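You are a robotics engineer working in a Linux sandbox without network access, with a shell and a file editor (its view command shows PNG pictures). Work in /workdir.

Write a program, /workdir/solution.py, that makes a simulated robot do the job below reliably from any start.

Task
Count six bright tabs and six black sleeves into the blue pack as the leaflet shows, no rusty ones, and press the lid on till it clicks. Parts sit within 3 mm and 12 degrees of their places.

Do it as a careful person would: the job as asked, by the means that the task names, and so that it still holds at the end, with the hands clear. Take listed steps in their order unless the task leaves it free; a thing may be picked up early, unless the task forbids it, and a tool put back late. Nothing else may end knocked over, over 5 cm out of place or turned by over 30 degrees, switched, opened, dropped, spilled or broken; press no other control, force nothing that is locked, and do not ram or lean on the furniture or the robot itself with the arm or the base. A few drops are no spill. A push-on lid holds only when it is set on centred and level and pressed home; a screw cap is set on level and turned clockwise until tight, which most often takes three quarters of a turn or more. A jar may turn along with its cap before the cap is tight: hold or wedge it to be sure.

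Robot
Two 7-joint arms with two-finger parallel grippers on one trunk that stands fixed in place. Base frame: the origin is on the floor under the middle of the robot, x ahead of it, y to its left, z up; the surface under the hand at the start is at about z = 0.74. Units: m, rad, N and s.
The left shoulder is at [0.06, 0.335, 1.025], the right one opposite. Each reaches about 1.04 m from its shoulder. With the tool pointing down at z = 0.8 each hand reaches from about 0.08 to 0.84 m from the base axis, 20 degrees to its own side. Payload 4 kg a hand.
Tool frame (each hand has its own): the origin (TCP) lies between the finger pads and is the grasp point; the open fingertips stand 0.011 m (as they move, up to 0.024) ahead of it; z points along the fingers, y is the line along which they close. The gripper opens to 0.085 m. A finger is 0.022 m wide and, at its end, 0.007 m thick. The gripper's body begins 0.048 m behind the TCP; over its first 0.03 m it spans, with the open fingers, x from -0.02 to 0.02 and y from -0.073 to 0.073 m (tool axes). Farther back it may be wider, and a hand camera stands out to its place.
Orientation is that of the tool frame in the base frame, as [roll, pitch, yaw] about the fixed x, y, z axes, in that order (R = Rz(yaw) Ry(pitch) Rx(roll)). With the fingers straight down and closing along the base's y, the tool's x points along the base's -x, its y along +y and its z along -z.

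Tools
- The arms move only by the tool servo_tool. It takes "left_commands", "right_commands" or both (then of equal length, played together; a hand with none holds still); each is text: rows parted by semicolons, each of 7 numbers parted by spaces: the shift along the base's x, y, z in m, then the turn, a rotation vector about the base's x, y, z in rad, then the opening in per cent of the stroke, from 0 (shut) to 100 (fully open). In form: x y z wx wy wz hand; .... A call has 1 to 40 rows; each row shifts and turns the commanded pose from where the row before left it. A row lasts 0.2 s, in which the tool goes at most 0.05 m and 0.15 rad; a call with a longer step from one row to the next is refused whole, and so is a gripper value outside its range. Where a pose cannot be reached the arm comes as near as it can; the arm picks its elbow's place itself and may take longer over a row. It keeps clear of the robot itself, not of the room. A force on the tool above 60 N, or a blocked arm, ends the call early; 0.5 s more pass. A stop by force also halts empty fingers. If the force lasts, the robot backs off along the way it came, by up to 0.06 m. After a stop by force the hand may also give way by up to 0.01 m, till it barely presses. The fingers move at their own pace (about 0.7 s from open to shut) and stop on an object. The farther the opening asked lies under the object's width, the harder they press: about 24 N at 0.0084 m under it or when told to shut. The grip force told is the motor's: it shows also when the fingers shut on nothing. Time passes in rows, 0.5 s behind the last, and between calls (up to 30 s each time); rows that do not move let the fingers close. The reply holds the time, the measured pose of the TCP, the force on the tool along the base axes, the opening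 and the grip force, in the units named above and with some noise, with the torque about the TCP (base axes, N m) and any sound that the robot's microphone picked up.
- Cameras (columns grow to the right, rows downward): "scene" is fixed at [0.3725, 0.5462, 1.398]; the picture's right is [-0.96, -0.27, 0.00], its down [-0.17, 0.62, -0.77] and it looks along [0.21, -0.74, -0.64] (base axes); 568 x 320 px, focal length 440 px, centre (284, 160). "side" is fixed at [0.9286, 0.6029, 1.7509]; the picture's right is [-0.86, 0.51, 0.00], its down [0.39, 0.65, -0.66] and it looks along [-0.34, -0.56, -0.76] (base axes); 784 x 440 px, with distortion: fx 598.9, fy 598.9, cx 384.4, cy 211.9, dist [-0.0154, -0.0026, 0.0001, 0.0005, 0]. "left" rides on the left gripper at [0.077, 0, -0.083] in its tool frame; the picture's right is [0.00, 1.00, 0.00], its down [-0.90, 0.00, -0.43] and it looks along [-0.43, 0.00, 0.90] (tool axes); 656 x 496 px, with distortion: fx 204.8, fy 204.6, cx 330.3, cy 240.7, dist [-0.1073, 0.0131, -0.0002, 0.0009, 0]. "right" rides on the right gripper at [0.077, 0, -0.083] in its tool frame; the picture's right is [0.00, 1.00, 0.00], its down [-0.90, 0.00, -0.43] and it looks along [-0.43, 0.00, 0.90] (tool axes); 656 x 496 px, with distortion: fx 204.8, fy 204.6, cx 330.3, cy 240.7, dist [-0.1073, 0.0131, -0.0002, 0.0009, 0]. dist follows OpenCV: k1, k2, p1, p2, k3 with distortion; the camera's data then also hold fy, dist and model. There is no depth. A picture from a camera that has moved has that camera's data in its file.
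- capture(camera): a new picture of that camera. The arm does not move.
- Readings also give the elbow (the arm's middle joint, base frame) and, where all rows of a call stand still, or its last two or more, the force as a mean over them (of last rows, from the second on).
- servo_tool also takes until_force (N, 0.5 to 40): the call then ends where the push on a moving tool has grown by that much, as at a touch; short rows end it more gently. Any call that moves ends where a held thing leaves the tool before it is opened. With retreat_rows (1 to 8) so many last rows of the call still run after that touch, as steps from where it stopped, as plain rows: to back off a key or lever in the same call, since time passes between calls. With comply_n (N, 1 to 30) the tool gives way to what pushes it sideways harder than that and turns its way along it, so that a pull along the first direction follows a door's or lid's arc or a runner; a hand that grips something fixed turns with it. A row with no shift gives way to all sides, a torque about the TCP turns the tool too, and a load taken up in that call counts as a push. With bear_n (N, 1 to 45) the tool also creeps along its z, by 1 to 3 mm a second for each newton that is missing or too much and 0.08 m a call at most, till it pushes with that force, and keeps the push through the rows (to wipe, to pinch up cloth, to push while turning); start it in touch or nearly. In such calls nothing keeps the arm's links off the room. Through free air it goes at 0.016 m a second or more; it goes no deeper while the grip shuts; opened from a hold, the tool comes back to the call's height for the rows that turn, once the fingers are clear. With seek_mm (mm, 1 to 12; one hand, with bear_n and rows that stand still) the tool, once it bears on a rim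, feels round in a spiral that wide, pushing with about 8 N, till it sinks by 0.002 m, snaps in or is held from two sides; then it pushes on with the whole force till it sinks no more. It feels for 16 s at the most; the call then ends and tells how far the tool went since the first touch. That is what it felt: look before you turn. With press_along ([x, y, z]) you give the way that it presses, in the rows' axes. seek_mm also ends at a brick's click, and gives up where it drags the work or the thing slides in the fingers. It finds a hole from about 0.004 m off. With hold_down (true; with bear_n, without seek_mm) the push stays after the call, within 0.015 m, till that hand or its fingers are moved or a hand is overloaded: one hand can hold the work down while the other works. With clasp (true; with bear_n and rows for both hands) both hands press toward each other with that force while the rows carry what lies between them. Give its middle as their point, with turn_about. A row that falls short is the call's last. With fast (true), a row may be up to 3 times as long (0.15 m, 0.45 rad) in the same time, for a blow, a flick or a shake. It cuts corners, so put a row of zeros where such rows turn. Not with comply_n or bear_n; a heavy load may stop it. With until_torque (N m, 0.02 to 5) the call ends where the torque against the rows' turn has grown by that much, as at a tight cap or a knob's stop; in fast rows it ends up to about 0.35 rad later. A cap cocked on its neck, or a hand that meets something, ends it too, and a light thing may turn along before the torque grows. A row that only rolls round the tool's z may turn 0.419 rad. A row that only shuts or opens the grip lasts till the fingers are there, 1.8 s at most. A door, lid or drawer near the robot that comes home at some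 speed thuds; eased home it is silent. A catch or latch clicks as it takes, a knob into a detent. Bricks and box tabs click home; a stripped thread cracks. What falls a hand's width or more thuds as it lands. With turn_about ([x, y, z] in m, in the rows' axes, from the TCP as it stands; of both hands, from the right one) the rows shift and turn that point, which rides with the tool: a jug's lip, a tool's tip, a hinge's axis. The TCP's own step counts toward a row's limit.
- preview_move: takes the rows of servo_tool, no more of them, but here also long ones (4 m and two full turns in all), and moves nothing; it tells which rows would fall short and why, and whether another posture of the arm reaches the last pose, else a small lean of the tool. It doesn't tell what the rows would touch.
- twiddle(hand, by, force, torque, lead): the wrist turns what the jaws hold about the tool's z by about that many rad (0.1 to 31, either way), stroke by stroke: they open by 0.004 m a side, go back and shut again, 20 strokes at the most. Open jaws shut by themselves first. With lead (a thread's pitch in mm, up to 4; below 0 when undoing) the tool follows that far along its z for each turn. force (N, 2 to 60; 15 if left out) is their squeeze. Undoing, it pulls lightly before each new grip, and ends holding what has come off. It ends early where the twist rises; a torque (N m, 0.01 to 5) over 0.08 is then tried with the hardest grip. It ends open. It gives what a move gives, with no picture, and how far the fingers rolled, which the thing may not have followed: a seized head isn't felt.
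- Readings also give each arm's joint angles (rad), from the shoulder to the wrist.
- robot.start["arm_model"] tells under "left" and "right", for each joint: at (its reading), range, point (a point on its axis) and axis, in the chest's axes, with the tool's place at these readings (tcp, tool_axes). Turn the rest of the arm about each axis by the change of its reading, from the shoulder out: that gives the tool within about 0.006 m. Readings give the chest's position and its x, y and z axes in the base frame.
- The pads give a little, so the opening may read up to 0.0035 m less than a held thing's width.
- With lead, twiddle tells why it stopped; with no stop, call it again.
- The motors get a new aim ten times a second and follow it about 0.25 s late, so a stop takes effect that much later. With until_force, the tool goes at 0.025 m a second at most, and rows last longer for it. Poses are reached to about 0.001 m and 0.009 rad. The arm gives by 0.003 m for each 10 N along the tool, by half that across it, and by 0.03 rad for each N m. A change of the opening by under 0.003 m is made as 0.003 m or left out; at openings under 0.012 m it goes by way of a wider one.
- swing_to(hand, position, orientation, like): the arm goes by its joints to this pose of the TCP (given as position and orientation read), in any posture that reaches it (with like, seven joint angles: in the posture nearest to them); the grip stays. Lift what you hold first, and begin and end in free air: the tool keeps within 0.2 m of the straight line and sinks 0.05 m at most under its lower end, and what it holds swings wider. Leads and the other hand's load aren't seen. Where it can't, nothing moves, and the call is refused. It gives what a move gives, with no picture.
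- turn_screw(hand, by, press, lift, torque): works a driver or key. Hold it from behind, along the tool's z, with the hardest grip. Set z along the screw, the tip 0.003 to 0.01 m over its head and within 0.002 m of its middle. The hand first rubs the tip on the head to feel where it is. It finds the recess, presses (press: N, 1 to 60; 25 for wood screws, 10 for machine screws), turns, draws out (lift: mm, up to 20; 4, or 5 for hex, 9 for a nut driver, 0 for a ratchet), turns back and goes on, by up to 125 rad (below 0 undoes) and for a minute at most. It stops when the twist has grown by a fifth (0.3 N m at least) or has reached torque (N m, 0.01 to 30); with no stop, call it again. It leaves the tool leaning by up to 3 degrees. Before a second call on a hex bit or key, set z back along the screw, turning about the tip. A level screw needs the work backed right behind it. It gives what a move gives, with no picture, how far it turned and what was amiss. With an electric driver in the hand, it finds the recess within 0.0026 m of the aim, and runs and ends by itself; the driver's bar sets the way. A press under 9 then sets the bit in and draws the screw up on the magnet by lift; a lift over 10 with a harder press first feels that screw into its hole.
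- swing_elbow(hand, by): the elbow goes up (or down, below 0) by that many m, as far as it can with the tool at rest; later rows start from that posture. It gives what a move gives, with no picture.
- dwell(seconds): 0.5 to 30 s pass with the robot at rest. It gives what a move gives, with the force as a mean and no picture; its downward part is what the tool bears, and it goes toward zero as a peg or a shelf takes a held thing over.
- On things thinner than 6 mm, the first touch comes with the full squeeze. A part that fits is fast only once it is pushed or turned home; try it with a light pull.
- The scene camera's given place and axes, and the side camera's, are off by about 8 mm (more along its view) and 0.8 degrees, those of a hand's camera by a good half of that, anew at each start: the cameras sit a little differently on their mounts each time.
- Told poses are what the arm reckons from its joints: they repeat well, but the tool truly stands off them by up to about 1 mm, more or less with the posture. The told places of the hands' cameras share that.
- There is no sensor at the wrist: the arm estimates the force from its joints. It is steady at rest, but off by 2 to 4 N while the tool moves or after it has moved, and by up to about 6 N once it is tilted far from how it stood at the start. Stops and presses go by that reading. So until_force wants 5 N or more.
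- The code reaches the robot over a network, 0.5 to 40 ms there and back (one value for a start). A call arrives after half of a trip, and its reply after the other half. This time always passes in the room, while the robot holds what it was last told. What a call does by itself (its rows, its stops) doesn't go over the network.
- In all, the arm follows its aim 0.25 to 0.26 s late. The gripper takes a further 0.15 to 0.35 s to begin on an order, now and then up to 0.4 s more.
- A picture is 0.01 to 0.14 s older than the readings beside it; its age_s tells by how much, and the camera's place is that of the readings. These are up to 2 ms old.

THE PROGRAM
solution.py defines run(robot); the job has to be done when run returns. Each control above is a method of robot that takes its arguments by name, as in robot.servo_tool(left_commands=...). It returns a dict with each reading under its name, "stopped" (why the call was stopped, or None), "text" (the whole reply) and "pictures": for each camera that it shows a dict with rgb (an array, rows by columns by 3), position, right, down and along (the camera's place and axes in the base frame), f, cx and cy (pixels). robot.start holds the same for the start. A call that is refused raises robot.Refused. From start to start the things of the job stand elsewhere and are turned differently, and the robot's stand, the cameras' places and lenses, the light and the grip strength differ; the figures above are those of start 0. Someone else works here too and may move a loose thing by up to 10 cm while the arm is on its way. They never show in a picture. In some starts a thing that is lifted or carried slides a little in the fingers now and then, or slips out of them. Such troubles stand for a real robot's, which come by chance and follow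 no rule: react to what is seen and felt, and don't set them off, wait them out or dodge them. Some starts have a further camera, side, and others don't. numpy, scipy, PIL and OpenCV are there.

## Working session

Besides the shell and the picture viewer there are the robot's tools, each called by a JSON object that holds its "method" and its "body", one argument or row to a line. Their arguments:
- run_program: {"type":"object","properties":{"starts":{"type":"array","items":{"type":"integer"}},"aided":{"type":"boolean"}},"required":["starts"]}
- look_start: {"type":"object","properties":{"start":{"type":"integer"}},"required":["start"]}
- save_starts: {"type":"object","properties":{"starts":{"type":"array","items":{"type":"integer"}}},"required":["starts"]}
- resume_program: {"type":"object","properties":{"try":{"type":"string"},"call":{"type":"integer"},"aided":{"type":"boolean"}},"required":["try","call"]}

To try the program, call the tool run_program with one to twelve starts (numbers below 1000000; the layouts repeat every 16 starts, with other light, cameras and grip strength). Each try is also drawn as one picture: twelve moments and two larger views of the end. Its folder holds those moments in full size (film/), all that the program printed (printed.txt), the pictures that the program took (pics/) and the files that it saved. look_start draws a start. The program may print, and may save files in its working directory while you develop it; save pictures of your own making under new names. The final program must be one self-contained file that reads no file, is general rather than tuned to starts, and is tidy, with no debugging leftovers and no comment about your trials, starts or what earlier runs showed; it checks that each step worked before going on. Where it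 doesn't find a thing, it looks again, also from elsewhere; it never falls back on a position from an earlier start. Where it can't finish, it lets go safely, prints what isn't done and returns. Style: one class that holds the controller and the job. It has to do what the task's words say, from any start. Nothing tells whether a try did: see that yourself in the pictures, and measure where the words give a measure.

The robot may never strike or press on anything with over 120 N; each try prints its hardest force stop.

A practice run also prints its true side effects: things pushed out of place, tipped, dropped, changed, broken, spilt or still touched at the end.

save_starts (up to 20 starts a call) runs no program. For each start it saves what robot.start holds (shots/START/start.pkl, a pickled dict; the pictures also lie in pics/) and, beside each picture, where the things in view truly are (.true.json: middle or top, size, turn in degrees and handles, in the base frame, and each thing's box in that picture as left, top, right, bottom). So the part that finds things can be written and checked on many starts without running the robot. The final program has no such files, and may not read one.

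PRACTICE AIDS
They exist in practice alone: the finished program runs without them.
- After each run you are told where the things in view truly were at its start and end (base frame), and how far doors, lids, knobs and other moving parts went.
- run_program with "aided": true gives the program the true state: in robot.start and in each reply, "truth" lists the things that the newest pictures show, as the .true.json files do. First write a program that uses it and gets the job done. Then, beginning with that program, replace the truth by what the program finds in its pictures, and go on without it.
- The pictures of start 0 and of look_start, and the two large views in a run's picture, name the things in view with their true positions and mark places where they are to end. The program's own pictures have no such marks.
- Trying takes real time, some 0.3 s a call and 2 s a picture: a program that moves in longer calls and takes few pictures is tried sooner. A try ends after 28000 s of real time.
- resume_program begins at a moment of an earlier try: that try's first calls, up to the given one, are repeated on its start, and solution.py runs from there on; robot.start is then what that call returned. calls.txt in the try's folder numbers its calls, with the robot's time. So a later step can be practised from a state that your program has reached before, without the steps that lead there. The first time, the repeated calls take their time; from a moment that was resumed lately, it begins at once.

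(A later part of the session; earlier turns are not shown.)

```bash
cd /workdir && cat src/1_vision.py
```

```text
"""Counts six bright tabs and six black sleeves into the blue pack and presses its lid on."""
from itertools import product
from types import SimpleNamespace

import cv2
import numpy as np
from scipy.optimize import least_squares
from scipy.spatial.transform import Rotation

# The board's frame: u runs along it to the robot's right, v away from the robot, z is the base's.
TABLE_Z, BOARD_Z, RACK_Z, DECK_Z = 0.740, 0.7487, 0.7596, 0.7616
RACK_SEAT_Z, PACK_SEAT_Z, LID_SEAT_Z = 0.751, 0.7518, 0.753
BOARD_HALF, RACK_HALF, DECK_HALF = (0.27, 0.11), (0.0701, 0.0400), (0.07405, 0.02484)
RACKS = [(-0.185, -0.010), (0.185, -0.010)]
RACK_PLACES = [(u + du, v + dv) for u, v in RACKS
               for du, dv in [(d, -0.025) for d in (-0.054, -0.018, 0.018, 0.054)]
               + [(d, 0.025) for d in (-0.036, 0.0, 0.036)]]
PACK_V, SLOT_V, POCKET_V = -0.030, 0.0140, -0.0131
COLUMNS = [(i - 2.5) * 0.02355 for i in range(6)]
WALL_U, LEAFLET_V = 0.455, 0.155
TAB_HALF = np.array([0.005, 0.0005, 0.013])
SLEEVE_HALF = np.array([0.005, 0.004, 0.0105])
LID_HALF = np.array([0.0775, 0.0285, 0.016])

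# The arms and hands.
SIDE = {"left": 1, "right": -1}
UPPER_ARM, FOREARM, HAND_LENGTH = 0.4208, 0.3144, 0.3095
SHOULDER, MID_TWIST = np.array([0.06, 0.335, 1.0247]), 2.88
ELBOW_UP = [0.2, 0.15, 0.0, 1.86, 0.0, 1.13, 1.4]
OPEN, PAD_HALF, TRAVEL_Z = 0.085, 0.011, 0.85
UP, DOWN = np.array([0.0, 0.0, 1.0]), np.diag([-1.0, 1.0, -1.0, 1.0])
CORNERS = np.array(list(product((-1.0, 1.0), repeat=3)))
LID_OUTLINE = CORNERS * (0.0769, 0.0277, 0.0159)


def frame(position=(0, 0, 0), turn=(0, 0, 0)):
    """A 4 x 4 pose from a position and a rotation vector."""
    pose = np.eye(4)
    pose[:3, :3] = cv2.Rodrigues(np.asarray(turn, float))[0]
    pose[:3, 3] = position
    return pose


def flat(x, y, z=0.0, yaw=0.0):
    return frame((x, y, z), (0, 0, yaw))


def raised(pose, height):
    return frame(UP * height) @ pose


def inverse(pose):
    return np.linalg.inv(pose)


def apply(pose, points):
    return np.asarray(points, float) @ pose[:3, :3].T + pose[:3, 3]


def turn_of(pose):
    return Rotation.from_matrix(pose[:3, :3]).as_rotvec()


def yaw_of(pose):
    return np.arctan2(pose[1, 0], pose[0, 0])


def wrap(angle, period=2 * np.pi):
    return (angle + period / 2) % period - period / 2


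def unit(vectors):
    return vectors / np.maximum(np.linalg.norm(vectors, axis=-1, keepdims=True), 1e-12)


def within(points, centre, half, margin=0.0):
    """Which points lie over an axis-aligned rectangle."""
    return np.all(np.abs(np.asarray(points)[..., :2] - centre) < np.add(half, margin), axis=-1)


def grid(u_range, v_range, step, z=0.0):
    u, v = np.meshgrid(np.arange(*u_range, step), np.arange(*v_range, step))
    return np.stack([u, v, np.full_like(u, z)], axis=-1)


def floor_height(points):
    """The height of the table, board or rack under points given in the board's frame."""
    height = np.where(within(points, (0, 0), BOARD_HALF), BOARD_Z, TABLE_Z)
    for rack in RACKS:
        height = np.where(within(points, rack, RACK_HALF), RACK_Z, height)
    return height


def project(view, points):
    """The pixels at which a view shows points; far outside the picture for those out of sight."""
    local = (points - view.pose[:3, 3]) @ view.pose[:3, :3]
    depth = np.maximum(local[..., 2], 1e-4)
    x, y = local[..., 0] / depth, local[..., 1] / depth
    k1, k2, p1, p2, k3 = view.dist
    r2 = x * x + y * y
    radial = 1 + r2 * (k1 + r2 * (k2 + r2 * k3))
    bent = np.stack([x * radial + 2 * p1 * x * y + p2 * (r2 + 2 * x * x),
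                     y * radial + p1 * (r2 + 2 * y * y) + 2 * p2 * x * y], axis=-1)
    return np.where((r2 < view.field)[..., None], bent * view.focal + view.centre, -1e3)


def sample(image, pixels, interpolation=cv2.INTER_LINEAR):
    """An image's values at an array of pixels; 0 outside it."""
    rows = pixels.reshape(len(pixels), -1, 2).astype(np.float32)
    return cv2.remap(image, rows, None, interpolation).reshape(pixels.shape[:-1] + image.shape[2:])


def in_sight(view, pixels):
    return sample(view.free, pixels) > 0.99


def edge(start, end, count, dark_side):
    """Points on a straight edge, each with a neighbour along it and one on its darker side."""
    start, end = np.array(start, float), np.array(end, float)
    points = start + (np.arange(count)[:, None] + 0.5) / count * (end - start)
    return np.stack([points, points + 1e-4 * unit(end - start), points + 1e-4 * np.array(dark_side)], axis=1)


def rectangle(centre, z, half, counts, bright=1):
    """Edge points round a level rectangle that is brighter (1) or darker (-1) than its surroundings."""
    (u, v), (a, b), inset = centre, half, 0.002
    sides = []
    for s in (-1, 1):
        sides.append(edge((u - a + inset, v + s * b, z), (u + a - inset, v + s * b, z), counts[0], (0, s * bright, 0)))
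        sides.append(edge((u + s * a, v - b + inset, z), (u + s * a, v + b - inset, z), counts[1], (s * bright, 0, 0)))
    return np.concatenate(sides)


RACK_EDGES = np.concatenate([rectangle(rack, RACK_Z, RACK_HALF, (30, 18)) for rack in RACKS])
PACK_EDGES = np.concatenate(
    [rectangle((0, 0), DECK_Z, DECK_HALF, (36, 14))]
    + [rectangle((u, POCKET_V), DECK_Z - 0.0006, (0.0058, 0.00504), (2, 2), -1) for u in COLUMNS]
    + [rectangle((u, SLOT_V), DECK_Z - 0.0003, (0.006, 0.0013), (3, 0), -1) for u in COLUMNS])
BOARD_EDGES = np.concatenate([RACK_EDGES, PACK_EDGES + (0, PACK_V, 0)])


def tip_depth(gap):
    """How far the fingertips stand ahead of the TCP at an opening."""
    return np.sqrt(0.05715 ** 2 - (gap / 2 - 0.0049) ** 2) - 0.0323


def finger_edges(gap):
    """The outline of the open finger pads as the hand's camera sees it, in the tool's frame."""
    x, y, z, thick = 0.0095, gap / 2 - 0.0006, tip_depth(gap) - 0.0009, 0.0081
    return np.concatenate([part for s in (-1, 1) for part in (
        edge((x, s * (y + 0.001), z), (x, s * (y + thick - 0.001), z), 6, (0, 0, -1)),
        edge((x, s * (y + thick), z - 0.001), (x, s * (y + thick), z - 0.007), 3, (0, -s, 0)),
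        edge((x - 0.002, s * y, z), (0.002 - x, s * y, z), 8, (0, s, 0)),
        edge((-x, s * y, z - 0.002), (-x, s * y, z - 0.025), 8, (0, s, 0)))])


def silhouette(view, vertices, count):
    """Weights that turn a convex body's vertices into edge points on its outline in a view."""
    pixels = project(view, vertices)
    if pixels.min() < -500:
        return np.zeros((0, 3, len(vertices)))
    hull = cv2.convexHull(pixels.astype(np.float32), returnPoints=False)[:, 0]
    first, second = np.eye(len(vertices))[hull], np.eye(len(vertices))[np.roll(hull, -1)]
    lengths = np.linalg.norm((second - first) @ pixels, axis=1)
    along = np.interp((np.arange(count) + 0.5) / count * lengths.sum(),
                      np.r_[0, np.cumsum(lengths)], np.arange(len(hull) + 1))
    side = along.astype(int)
    step = second[side] - first[side]
    points = first[side] + (along - side)[:, None] * step
    return np.stack([points, points + 0.01 * step, 0.99 * points + 0.01 / len(vertices)], axis=1)


def edge_pixels(view, edges):
    """Where a view shows edge points: their pixels, tangents, and normals toward the darker side."""
    point, ahead, dark = np.moveaxis(project(view, edges), -2, 0)
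    tangent = unit(ahead - point)
    normal = tangent[..., ::-1] * (-1, 1)
    return point, tangent, normal * np.sign(np.sum(normal * (dark - point), axis=-1, keepdims=True))


def find_edges(view, image, edges, reach):
    """The step to dark nearest each edge point within reach pixels: its pixel, normal and contrast."""
    point, tangent, normal = edge_pixels(view, edges)
    offsets = np.arange(-reach - 1.5, reach + 1.51, 0.25)
    line = point[:, None] + offsets[:, None] * normal[:, None]
    profile = np.mean([sample(image, line + s * tangent[:, None], cv2.INTER_CUBIC) for s in (-1, 0, 1)], axis=0)
    drop, offsets = profile[:, :-6] - profile[:, 6:], offsets[4:-4]
    before, here, after = drop[:, :-2], drop[:, 1:-1], drop[:, 2:]
    peaks = np.where((here >= before) & (here >= after), np.maximum(here, 0), 0)
    best = np.arange(len(point)), np.argmax(peaks * np.exp(-0.8 * (offsets / reach) ** 2), axis=1)
    curve = np.minimum(before[best] - 2 * here[best] + after[best], -1e-6)
    offset = offsets[best[1]] + 0.125 * np.clip((before[best] - after[best]) / curve, -1, 1)
    found = point + offset[:, None] * normal
    return found, normal, np.where(in_sight(view, point) & in_sight(view, found), peaks[best], np.nan)


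def fit(views, model, guess, spread, reaches=(4, 2, 1.5), outline=0, channel="grey", sharp=25.0):
    """Fits a model to the edges in some views; gives its parameters and the share of edges that agree.

    The model maps parameters to edge points or, with outline (a number of points), to the vertices of a
    dark convex body. The parameters are expected within about spread of the guess.
    """
    guess, spread = np.array(guess, float), np.array(spread, float)
    values, agreement = guess.copy(), 0.0
    for reach in reaches:
        matches = []
        for view in views:
            shape = model(values)
            weights = silhouette(view, shape, outline) if outline else None
            edges = weights @ shape if outline else shape
            if len(edges):
                found, normal, contrast = find_edges(view, getattr(view, channel), edges, reach)
                matches.append((view, weights, found, normal, contrast))
        strength = np.concatenate([np.minimum(match[4] / sharp, 1) for match in matches] + [[]])
        seen = ~np.isnan(strength)
        if seen.sum() < 2 * len(values):
            return values, 0.0

        def misses(trial):
            body = model(trial)
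            return np.concatenate([
                np.sum((project(view, weights[:, 0] @ body if outline else body[:, 0]) - found) * normal, axis=1)
                for view, weights, found, normal, _ in matches])[seen]

        miss = misses(values)
        slope = np.stack([(misses(values + 1e-3 * step) - miss) / 1e-3 for step in np.diag(spread)], axis=1)
        change = np.zeros(len(values))
        for _ in range(6):
            weight = strength[seen] ** 2 / (1 + ((miss + slope @ change) / (0.4 * reach)) ** 2) ** 2 / 0.25
            change = -np.linalg.solve(slope.T * weight @ slope + np.eye(len(values)),
                                      slope.T @ (weight * miss) + (values - guess) / spread)
        values = values + change * spread
        agreement = np.mean(strength[seen] * (np.abs(miss + slope @ change) < 0.6 * reach))
    return values, agreement


def make_view(picture):
    """A picture with its lens, its told pose and the channels that the searches use."""
    rgb = picture["rgb"].astype(np.float32)
    pose = frame(picture["position"])
    pose[:3, :3] = Rotation.from_matrix(np.stack([picture[k] for k in ("right", "down", "along")], axis=1)).as_matrix()
    red, green, blue = np.moveaxis(cv2.GaussianBlur(rgb, (0, 0), 0.8) + 8, -1, 0)
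    return SimpleNamespace(
        pose=pose, told=pose, focal=np.array([picture["f"], picture.get("fy", picture["f"])]),
        centre=np.array([picture["cx"], picture["cy"]]), dist=picture.get("dist", np.zeros(5)),
        field=0.45 * (rgb.shape[1] / picture["f"]) ** 2, free=np.pad(np.ones_like(red[6:-6, 6:-6]), 6),
        grey=rgb @ np.float32([0.3, 0.59, 0.11]), blueness=(blue - red) / (blue + red), redness=np.log(red / green))


def hide_fingers(view, mount, gap):
    """Marks the part of a hand camera's picture that its own gripper covers."""
    own = SimpleNamespace(**{**vars(view), "pose": mount})
    tip = tip_depth(gap)
    for s in (-1, 1):
        for middle, half in (((0, s * (gap / 2 + 0.004), tip - 0.02), (0.011, 0.0055, 0.0205)),
                             ((0, s * (gap / 2 + 0.011), tip - 0.023), (0.010, 0.0065, 0.017))):
            hull = cv2.convexHull(project(own, CORNERS * half + middle).round().astype(np.int32))
            cv2.fillConvexPoly(view.free, hull, 0)
    view.free[int(project(own, np.array([0.02, 0, tip - 0.035]))[1]):] = 0


def spot_board(view):
    """The board's rough pose from the pattern of wood, racks and pack, and how well that matches."""
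    step = 0.003
    plan = grid((-0.3, 0.301), (-0.135, 0.136), step)
    pattern = np.where(floor_height(plan) == BOARD_Z, -0.3, 0.0)
    pattern[within(plan, (0, PACK_V), DECK_HALF)] = 0.5
    area = grid((-0.75, 0.75), (-0.42, 0.42), step, (BOARD_Z + RACK_Z) / 2)
    best = 0.0, None
    for yaw in np.radians(np.arange(-126, -53, 1.5)):
        points = apply(flat(0.62, 0, 0, yaw), area)
        colour = sample(view.blueness * view.free * (view.grey > 35), project(view, points))
        match = cv2.matchTemplate(colour, pattern.astype(np.float32), cv2.TM_CCOEFF_NORMED)
        _, score, _, (column, row) = cv2.minMaxLoc(match)
        if score > best[0]:
            best = score, flat(*points[row + len(plan) // 2, column + plan.shape[1] // 2, :2], 0, yaw)
    return best


def calibrate(views, mount, gap, board):
    """Finds how a hand camera truly sits, from its views of the board and of its own open fingers.

    Gives the correction of the told camera pose and the board's pose, or None if the views don't agree.
    """
    fingers = apply(inverse(mount), finger_edges(gap))
    own = [SimpleNamespace(**{**vars(view), "pose": np.eye(4)}) for view in views]
    shifts = np.array(list(product(np.arange(-0.018, 0.0181, 0.0015), repeat=3)))
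    point, _, normal = edge_pixels(own[0], fingers + shifts[:, None, None])
    steady = cv2.GaussianBlur(np.mean([view.grey for view in views], axis=0), (0, 0), 1.5)
    shift = shifts[np.argmax(np.sum(sample(steady, point - 2 * normal) - sample(steady, point + 2 * normal), axis=1))]
    shift, agreement = fit(own, lambda p: fingers + p, shift, [0.005] * 3)
    tips = fingers[:, 0].mean(axis=0)

    sightings = []
    for view in views:
        view.pose = view.told @ frame(-shift)
        values, share = fit([view], lambda p: apply(board @ tilted(p), BOARD_EDGES), np.zeros(6),
                            [0.01, 0.01, 0.002, 0.01, 0.01, 0.03], (14, 10, 6, 3, 2, 1.5))
        if share > 0.4:
            sightings.append((view.told, inverse(board @ tilted(values)) @ view.pose))
    if agreement < 0.5 or len(sightings) < 3:
        return None

    def misfit(p):
        correction = frame(p[:3], p[3:6])
        terms = [(apply(inverse(correction), tips) - tips - shift) / (0.0001, 0.0001, 0.0004), p[3:6] / 0.01]
        for told, seen in sightings:
            error = inverse(told @ correction) @ board @ flat(p[6], p[7], 0, p[8]) @ seen
            terms += [(apply(error, tips * 1.5) - tips * 1.5) / 0.0004, turn_of(error) / 0.0015]
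        return np.concatenate(terms)

    p = least_squares(misfit, np.r_[-shift, np.zeros(6)], x_scale=0.001, loss="soft_l1", f_scale=1.5).x
    if np.median(np.abs(misfit(p))) > 1.5:
        return None
    return frame(p[:3], p[3:6]), board @ flat(p[6], p[7], 0, p[8])


def tilted(p):
    """A small shift and turn about a point at the height of the racks."""
    return frame(p[:3] + UP * RACK_Z, p[3:6]) @ frame(-UP * RACK_Z)


LYING = frame(turn=(0, np.pi / 2, 0)) @ flat(0, 0, 0, np.pi / 2)


def oval_tube(radius, squash):
    """The vertices of a sleeve along z; squash is the oval's ellipticity as a vector of twice its angle."""
    angles = np.linspace(0, 2 * np.pi, 24, endpoint=False)
    ring = np.stack([np.cos(angles), np.sin(angles)], axis=1)
    ring = ring @ [[radius + squash[0], squash[1]], [squash[1], radius - squash[0]]]
    return np.concatenate([np.c_[ring, np.full(len(ring), s * SLEEVE_HALF[2])] for s in (-1, 1)])


def fit_standing(views, foot, reaches=(5, 3, 2, 1.5)):
    p, share = fit(views, lambda p: oval_tube(p[3], p[4:]) + p[:3], np.r_[foot + UP * SLEEVE_HALF[2], 0.0045, 0, 0],
                   [0.005, 0.005, 0.0005, 0.0002, 0.0005, 0.0005], reaches, outline=40)
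    return SimpleNamespace(pose=flat(p[0], p[1], foot[2] + SLEEVE_HALF[2], np.arctan2(p[5], p[4]) / 2),
                           half=SLEEVE_HALF, standing=True, share=share, ovality=np.hypot(*p[4:]))


def fit_lying(views, foot, heading):
    def pose(p):
        return flat(p[0], p[1], foot[2] + SLEEVE_HALF[1], p[2]) @ LYING

    p, share = fit(views, lambda p: apply(pose(p), oval_tube(0.0044, (p[3], 0))), (*foot[:2], heading, 0),
                   [0.005, 0.005, 0.5, 0.0005], (6, 5, 3, 2, 2), outline=40)
    return SimpleNamespace(pose=pose(p), half=SLEEVE_HALF, standing=False, share=share)


def fit_sleeve(views, board, place):
    """The sleeve, standing or lying, that best explains the views near a place in the board's frame."""
    middle = apply(board, place)
    views = [view for view in views if in_sight(view, project(view, middle[None]))[0]]
    views = sorted(views, key=lambda view: np.linalg.norm(view.pose[:3, 3] - middle))[:4]
    feet = [np.r_[middle[:2], z] for z in np.unique(floor_height(place + 0.007 * CORNERS))]
    fits = [fit_standing(views, foot) for foot in feet]
    if max(found.share for found in fits) < 0.85:
        outward = place[:2] - np.clip(place[:2], 0.03 - np.array(BOARD_HALF), np.array(BOARD_HALF) - 0.03)
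        heading = yaw_of(board) + np.arctan2(outward[1], outward[0])
        fits += [fit_lying(views, foot, heading + turn) for foot in feet for turn in np.arange(-2, 3) * np.pi / 5]
    return max(fits, key=lambda found: found.share)


def find_sleeves(views, board):
    """The sleeves outside the pack that the views show."""
    plan = grid((-0.5, WALL_U - 0.01), (-0.36, 0.3), 0.0015)
    plan[..., 2] = floor_height(plan)
    points = apply(board, plan)[:, :, None] + np.outer((0.004, 0.015), UP)
    seen, dark = np.zeros(points.shape[:3]), np.zeros(points.shape[:3])
    for view in views:
        around = cv2.morphologyEx(cv2.blur(view.grey, (3, 3)), cv2.MORPH_CLOSE, np.ones((41, 41), np.uint8))
        pixels = project(view, points)
        visible = in_sight(view, pixels)
        seen += visible
        dark += visible * sample(np.float32(view.grey < 0.42 * around), pixels)
    darkness = np.max(dark / np.maximum(seen, 2), axis=-1)
    mask = (darkness > 0.55) & ~within(plan, (0, PACK_V), DECK_HALF, 0.008)
    mask &= ~np.any([within(plan, place, (0.008, 0.008)) for place in RACK_PLACES], axis=0)
    mask &= (plan[..., 1] < LEAFLET_V + 0.01) | (np.abs(plan[..., 0]) > 0.24)
    depth = cv2.distanceTransform(mask.astype(np.uint8), cv2.DIST_L2, 3)
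    depth = cv2.GaussianBlur(depth * np.float32(darkness) ** 3, (0, 0), 1.5)
    sleeves = []
    for _ in range(30):
        peak = np.unravel_index(np.argmax(depth), depth.shape)
        if depth[peak] < 0.6:
            break
        sleeve = fit_sleeve(views, board, plan[peak])
        depth[within(plan, plan[peak][:2], (0.007, 0.007))] = 0
        if sleeve.share > 0.6 and all(distance(sleeve.pose, other.pose) > 0.011 for other in sleeves):
            sleeves.append(sleeve)
            depth[np.all(np.abs(apply(inverse(sleeve.pose), points[:, :, 0])) < SLEEVE_HALF + 0.004, axis=-1)] = 0
    return sorted(sleeves, key=lambda found: -found.share)


def distance(pose, other):
    return np.linalg.norm(pose[:3, 3] - other[:3, 3])


def without_outlines(view, board):
    """The view less the outlines of the board, the racks and the pack, which could pass for the lid's."""
    rims = [((0, 0), BOARD_Z, BOARD_HALF), ((0, 0), TABLE_Z, BOARD_HALF), ((0, 0), TABLE_Z, (WALL_U + 0.005, 0.42))]
    for centre, half, top in [((0, PACK_V), np.add(DECK_HALF, margin), 0.755) for margin in (0, 0.004, 0.012)] + [
            (rack, RACK_HALF, RACK_Z) for rack in RACKS]:
        rims += [(centre, BOARD_Z, half), (centre, top, half)]
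    free = view.free.copy()
    for centre, z, half in rims:
        for pixel in project(view, apply(board, rectangle(centre, z, half, (300, 300))[:, 0])):
            cv2.circle(free, (round(pixel[0]), round(pixel[1])), 4, 0, -1)
    return SimpleNamespace(**{**vars(view), "free": free})


def match_lid(views, pose):
    """Shifts a pose till both the lid's sides and its ends are best seen; gives a score and the new pose."""
    shifts = grid((-0.036, 0.037), (-0.036, 0.037), 0.0015).reshape(-1, 3)
    total, count = np.zeros((len(shifts), 2)), np.full((len(shifts), 2), 3.0 * len(views))
    for view in views:
        edges = silhouette(view, apply(pose, LID_OUTLINE), 70) @ apply(pose, LID_OUTLINE)
        if len(edges):
            normal, pixels = edge_pixels(view, edges)[2], project(view, edges[:, 0] + shifts[:, None])
            contrast = sample(view.redness, pixels - 2 * normal) - sample(view.redness, pixels + 2 * normal)
            on_side = np.abs(unit(edges[:, 1] - edges[:, 0]) @ pose[:3, 0]) > 0.7
            visible, groups = in_sight(view, pixels), np.float32([on_side, ~on_side]).T
            total += (np.clip(contrast / 0.025, -1, 1) * visible) @ groups
            count += visible @ groups
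    scores = np.min(total / count, axis=1)
    return scores.max(), frame(shifts[np.argmax(scores)]) @ pose


def fit_lid(views, pose, board):
    """Fits the outline of the resting lid, inside which the picture is greener, starting from a pose."""
    local = inverse(board) @ pose
    under_rim = floor_height(apply(local, rectangle((0, 0), 0, LID_HALF[:2], (12, 4))[:, 0]))
    level = under_rim.max() == floor_height(local[:3, 3])
    start = flat(*pose[:2, 3], (under_rim.max() if level else under_rim.mean()) + LID_HALF[2], yaw_of(pose))
    spread = [0.003, 0.003, *((0.0003, 0.001, 0.001) if level else (0.003, 0.08, 0.03)), 0.04]
    p, share = fit(views, lambda p: apply(start @ frame(p[:3], p[3:]), LID_OUTLINE), np.zeros(6), spread,
                   (4, 3, 2, 2), outline=140, channel="redness", sharp=0.016)
    return SimpleNamespace(pose=start @ frame(p[:3], p[3:]), half=LID_HALF, share=share)


def guess_lid(views, board):
    """Up to three rough poses for the clear lid, from the green tint that it gives to what lies under it."""
    step = 0.004
    plan = grid((-0.54, WALL_U), (-0.38, 0.28), step)
    plan[..., 2] = floor_height(plan)
    points = apply(board, plan)
    wood = (plan[..., 2] == BOARD_Z) & ~within(plan, (0, PACK_V), DECK_HALF, 0.013)
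    table = (plan[..., 2] == TABLE_Z) & ((plan[..., 1] < LEAFLET_V + 0.01) | (np.abs(plan[..., 0]) > 0.3))
    total, count = np.zeros(plan.shape[:2], np.float32), np.zeros(plan.shape[:2], np.float32)
    for view in views:
        pixels = project(view, points)
        redness, visible = sample(cv2.blur(view.redness, (3, 3)), pixels), in_sight(view, pixels)
        weight = unit(view.pose[:3, 3] - points)[..., 2] ** 4
        for ground, full_tint in ((wood, 0.08), (table, 0.035)):
            ground = cv2.erode(ground.astype(np.uint8), np.ones((3, 3), np.uint8)).astype(bool) & visible
            if ground.sum() > 200:
                total += ground * weight * np.clip((np.median(redness[ground]) - redness) / full_tint, -0.5, 1.5)
                count += ground * weight
    tint = total / (count + 0.05)
    patch = grid((-0.1, 0.101), (-0.1, 0.101), step)
    yaws, scores, guesses = np.arange(24) * np.pi / 24, [], []
    for yaw in yaws:
        local = apply(flat(0, 0, 0, -yaw), patch)
        inside = within(local, (0, 0), LID_HALF[:2], 0.002)
        rim = within(local, (0, 0), LID_HALF[:2], 0.02) & ~inside
        scores.append(cv2.filter2D(tint, -1, np.float32(inside / inside.sum() - 0.8 * rim / rim.sum())))
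    score = np.max(scores, axis=0)
    while len(guesses) < 3 and score.max() > 0.25:
        peak = np.unravel_index(np.argmax(score), score.shape)
        guesses.append(board @ flat(*(plan[peak] + UP * LID_HALF[2]), yaws[np.argmax(scores, axis=0)[peak]]))
        score[within(plan, plan[peak][:2], (0.07, 0.07))] = 0
    return guesses


def find_lid(views, guess, board):
    """The lid, if close views show its outline near a guess."""
    views = [without_outlines(view, board) for view in views]
    score, pose = max([match_lid(views, guess @ flat(0, 0, 0, yaw)) for yaw in np.arange(-15, 16) * 0.04],
                      key=lambda match: match[0])
    return fit_lid(views, pose, board) if score > 0.42 else None


def facing(views, pose, points):
    """Up to three views that show some points, those with the best sight of a pose's xz plane first."""
    def quality(view):
        ray = view.pose[:3, 3] - pose[:3, 3]
        return abs(ray @ pose[:3, 1]) / np.linalg.norm(ray) ** 3

    clear = [view for view in views if in_sight(view, project(view, apply(pose, points))).all()]
    return sorted(clear, key=quality, reverse=True)[:3]


def find_tabs(views, board):
    """The tabs that stand in the racks, each marked as rusty or not."""
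    face = grid((-0.004, 0.005), (-0.002, 0.013), 0.002).reshape(-1, 3)[:, (0, 2, 1)]
    around = grid((-0.011, 0.012), (-0.011, 0.012), 0.022, RACK_Z - RACK_SEAT_Z - TAB_HALF[2]).reshape(-1, 3)
    tabs = []
    for place in RACK_PLACES:
        pose = board @ flat(*place, RACK_SEAT_Z + TAB_HALF[2])
        rust, rim = [], []
        for view in facing(views, pose, np.r_[face, around]):
            side = np.sign(apply(inverse(pose), view.pose[:3, 3])[1])
            front = around * (0.2, 0, 1) + (0, side * 0.0028, 0)
            on_face, in_front, on_rack = (project(view, apply(pose, points)) for points in (face, front, around))
            rust.append(sample(view.redness, on_face).mean() - np.median(sample(view.redness, on_rack)))
            rim.append(sample(view.grey, in_front).mean() / np.median(sample(view.grey, on_rack)))
        if rust and (np.median(rust) > 0.07 or np.median(rim) > 0.62):
            tabs.append(SimpleNamespace(pose=pose, half=TAB_HALF, rusty=np.median(rust) > 0.07))
    return tabs


def sight(view, pose, edges):
    """The pose of the board or the pack as one view shows it; None if it isn't near the given one."""
    p, share = fit([view], lambda p: apply(pose @ tilted(p), edges), np.zeros(6),
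                   [0.003, 0.003, 0.0004, 0.001, 0.001, 0.02], (5, 3, 2, 1.5), sharp=15)
    return pose @ flat(*p[:3], p[5]) if share > 0.4 else None


def registered(views, board):
    """The views, each shifted so that it shows the board at the same pose."""
    sightings = [(view, sight(view, board, BOARD_EDGES)) for view in views]
    return [view if seen is None else SimpleNamespace(**{**vars(view), "pose": board @ inverse(seen) @ view.pose})
            for view, seen in sightings]
```

```bash
cd /workdir && cat src/2_reach.py
```

```text
def aimed(tips, yaw, lean=0.0, roll=0.0, gap=0.01):
    """The tool's pose with its fingertips at a point; at yaw 0 the camera is on the side of -x.

    The fingers lean toward the camera's side by lean, and about the tool's x by roll.
    """
    attitude = frame(turn=(0, lean, 0)) @ frame(turn=(roll, 0, 0))
    return flat(*tips, yaw) @ attitude @ DOWN @ frame((0, 0, -tip_depth(gap)))


def wrist_from_shoulder(hand, pose):
    return apply(pose, (0, 0, -HAND_LENGTH)) - SHOULDER * (1, SIDE[hand], 1)


def split(hand, pose):
    """A tool pose as position, tilt from straight down, and yaw counted the way that the wrist can turn."""
    tilt = unit(np.cross(-UP, pose[:3, 2])) * np.arccos(np.clip(-pose[2, 2], -1, 1))
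    wrist = wrist_from_shoulder(hand, pose)
    middle = np.arctan2(wrist[1], wrist[0]) + SIDE[hand] * MID_TWIST
    return np.r_[pose[:3, 3], tilt, middle + wrap(yaw_of(frame(turn=-tilt) @ pose @ DOWN) - middle)]


def path(hand, start, end, step):
    """Poses from start to end, one for each row of a move."""
    first, last = split(hand, start), split(hand, end)
    way = last - first
    count = np.ceil(max(np.linalg.norm(way[:3]) / step, (np.linalg.norm(way[3:6]) + abs(way[6])) / 0.14, 1))
    return [frame(p[:3], p[3:6]) @ flat(0, 0, 0, p[6]) @ DOWN for p in np.linspace(first, last, int(count) + 1)[1:]]


def strain(hand, pose):
    """How awkward a tool pose is for an arm with its elbow up; infinite where it is out of reach."""
    wrist = wrist_from_shoulder(hand, pose)
    reach = np.linalg.norm(wrist)
    if not 0.3 < reach < 0.72 or wrist[0] < 0.2:
        return np.inf
    elbow_axis = unit(np.cross(UP, wrist))
    dip = np.arccos((FOREARM ** 2 + reach ** 2 - UPPER_ARM ** 2) / (2 * FOREARM * reach))
    forearm = apply(frame(turn=elbow_axis * dip), wrist / reach)
    wrist_axis = unit(np.cross(forearm, pose[:3, 2]))
    bend = np.arccos(forearm @ pose[:3, 2])
    twist = wrap(SIDE[hand] * np.arctan2(-wrist_axis @ pose[:3, 0], wrist_axis @ pose[:3, 1]) - MID_TWIST)
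    if not 0.35 < bend < 1.85 or abs(twist) > 2.5 or wrist_axis @ elbow_axis < -0.1:
        return np.inf
    return (reach / 0.72) ** 12 + (twist / 2.5) ** 4 + ((bend - 1.1) / 0.75) ** 4 + 1 - wrist_axis @ elbow_axis


def within_reach(hand, pose):
    """The pose with the fingers leaning away from the shoulder as far as it takes to reach it."""
    outward = unit(np.cross(-UP, wrist_from_shoulder(hand, pose)))
    poses = [frame(pose[:3, 3], outward * lean) @ frame(turn=turn_of(pose)) for lean in np.arange(0, 0.8, 0.03)]
    return next((p for p in poses if np.linalg.norm(wrist_from_shoulder(hand, p)) < 0.712), poses[-1])


def hand_boxes(gap):
    """The middles and half sizes of boxes round the fingers, the gripper and its camera, in the tool's frame."""
    tip = tip_depth(gap)
    boxes = [((0, 0, -0.068), (0.02, 0.073, 0.02)), ((0, 0, -0.21), (0.048, 0.048, 0.13)),
             ((0.07, 0, -0.1), (0.033, 0.025, 0.026))]
    for s in (-1, 1):
        boxes += [((0, s * (gap / 2 + 0.004), tip - 0.019), (0.011, 0.004, 0.019)),
                  ((0, s * (gap / 2 + 0.011), tip - 0.025), (0.011, 0.004, 0.015)),
                  ((0, s * (gap / 2 + 0.018), tip - 0.055), (0.018, 0.018, 0.017))]
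    return np.moveaxis(np.array(boxes), 1, 0)


def clearance(pose, boxes, things):
    """The narrowest gap between some boxes that ride with a pose and any of the things."""
    if not things:
        return np.inf
    middles, halves = boxes
    local, sizes = inverse(pose) @ np.array([t.pose for t in things]), np.array([t.half for t in things])
    axes, apart = local[:, :3, :3], local[:, :3, 3] - middles[:, None]
    along_own = np.abs(apart) - halves[:, None] - np.einsum("mij,mj->mi", np.abs(axes), sizes)
    along_theirs = np.abs(np.einsum("nmi,mij->nmj", apart, axes)) - np.einsum("ni,mij->nmj", halves, np.abs(axes))
    return np.maximum(along_own.max(axis=-1), (along_theirs - sizes).max(axis=-1)).min()


def fixtures(board):
    """Boxes for the table, the board, the racks, the pack, the leaning leaflet and the wall."""
    blocks = [((0, 0), (1, 1), TABLE_Z), ((0, 0), BOARD_HALF, BOARD_Z), ((WALL_U + 0.1, 0), (0.12, 1), 2),
              ((0, PACK_V), np.add(DECK_HALF, 0.002), DECK_Z), ((0, PACK_V), np.add(DECK_HALF, 0.012), 0.755)]
    blocks += [(rack, RACK_HALF, RACK_Z) for rack in RACKS]
    leaflet = board @ frame((0, LEAFLET_V, TABLE_Z), (-0.58, 0, 0)) @ frame((0, 0.02, 0.16))
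    return [SimpleNamespace(pose=leaflet, half=(0.25, 0.02, 0.17))] + [
        SimpleNamespace(pose=board @ flat(*middle), half=(*half, top)) for middle, half, top in blocks]


def grasps(heights, leans, yaws=(0, np.pi), shifts=(0,), rolls=(0,), gap=0.01):
    """Tool poses about an upright thing's middle, with the lowest corner of the pads at the given heights."""
    return [flat(0, 0, 0, yaw) @ aimed((shift, 0, height + PAD_HALF * abs(np.sin(lean))), 0, lean, roll, gap)
            for height, lean, yaw, shift, roll in product(heights, leans, yaws, shifts, rolls)]


def low_grasps(yaws, leans, shifts, rolls):
    """Tool poses in a lying sleeve's frame, with the lowest part of the pads just above the floor."""
    return [inverse(LYING) @ flat(0, 0, 0, yaw) @ aimed((shift, 0, 0.017 * abs(roll) - 0.003), 0, lean, roll)
            @ frame((np.sign(lean) * PAD_HALF, 0, 0))
            for yaw, lean, shift, roll in product(yaws, leans, shifts, rolls)
            if lean == 0 or shift * np.sign(lean) > -0.008]


def turned(poses, count):
    """Each pose at so many headings."""
    return [frame(pose[:3, 3], UP * 2 * np.pi * i / count) @ frame(turn=turn_of(pose))
            for pose in poses for i in range(count)]


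TAB_GRASPS = grasps([0.001, 0.006], np.arange(-5, 6) * 0.1)
SLEEVE_GRASPS = grasps([0.0025, 0.0045], [0], shifts=(0, -0.005, 0.005)) + grasps([0.002], [-0.2, -0.1, 0.1, 0.2])
FETCH_GRASPS = grasps([-0.005, 0.0, 0.004], [0], np.arange(24) * np.pi / 12, (0, -0.006, 0.006)) + grasps(
    [-0.007, -0.001], np.arange(-5, 0) * 0.15, np.arange(24) * np.pi / 12)
LYING_GRASPS = low_grasps((0, np.pi), np.arange(-5, 3) * 0.15, (0, -0.005, 0.005, -0.01, 0.01), (0, -0.1, 0.1))
RAISING_GRASPS = low_grasps([0], (0.95, 1.05), [0.0055], [0])
LID_GRASPS = grasps([-0.004], np.arange(-2, 3) * 0.1, gap=2 * LID_HALF[1])
LID_FETCH_GRASPS = grasps([-0.002, 0.004], np.arange(-4, 5) * 0.12, shifts=(0, -0.025, 0.025),
                          rolls=np.arange(-3, 4) * 0.08, gap=2 * LID_HALF[1])
```

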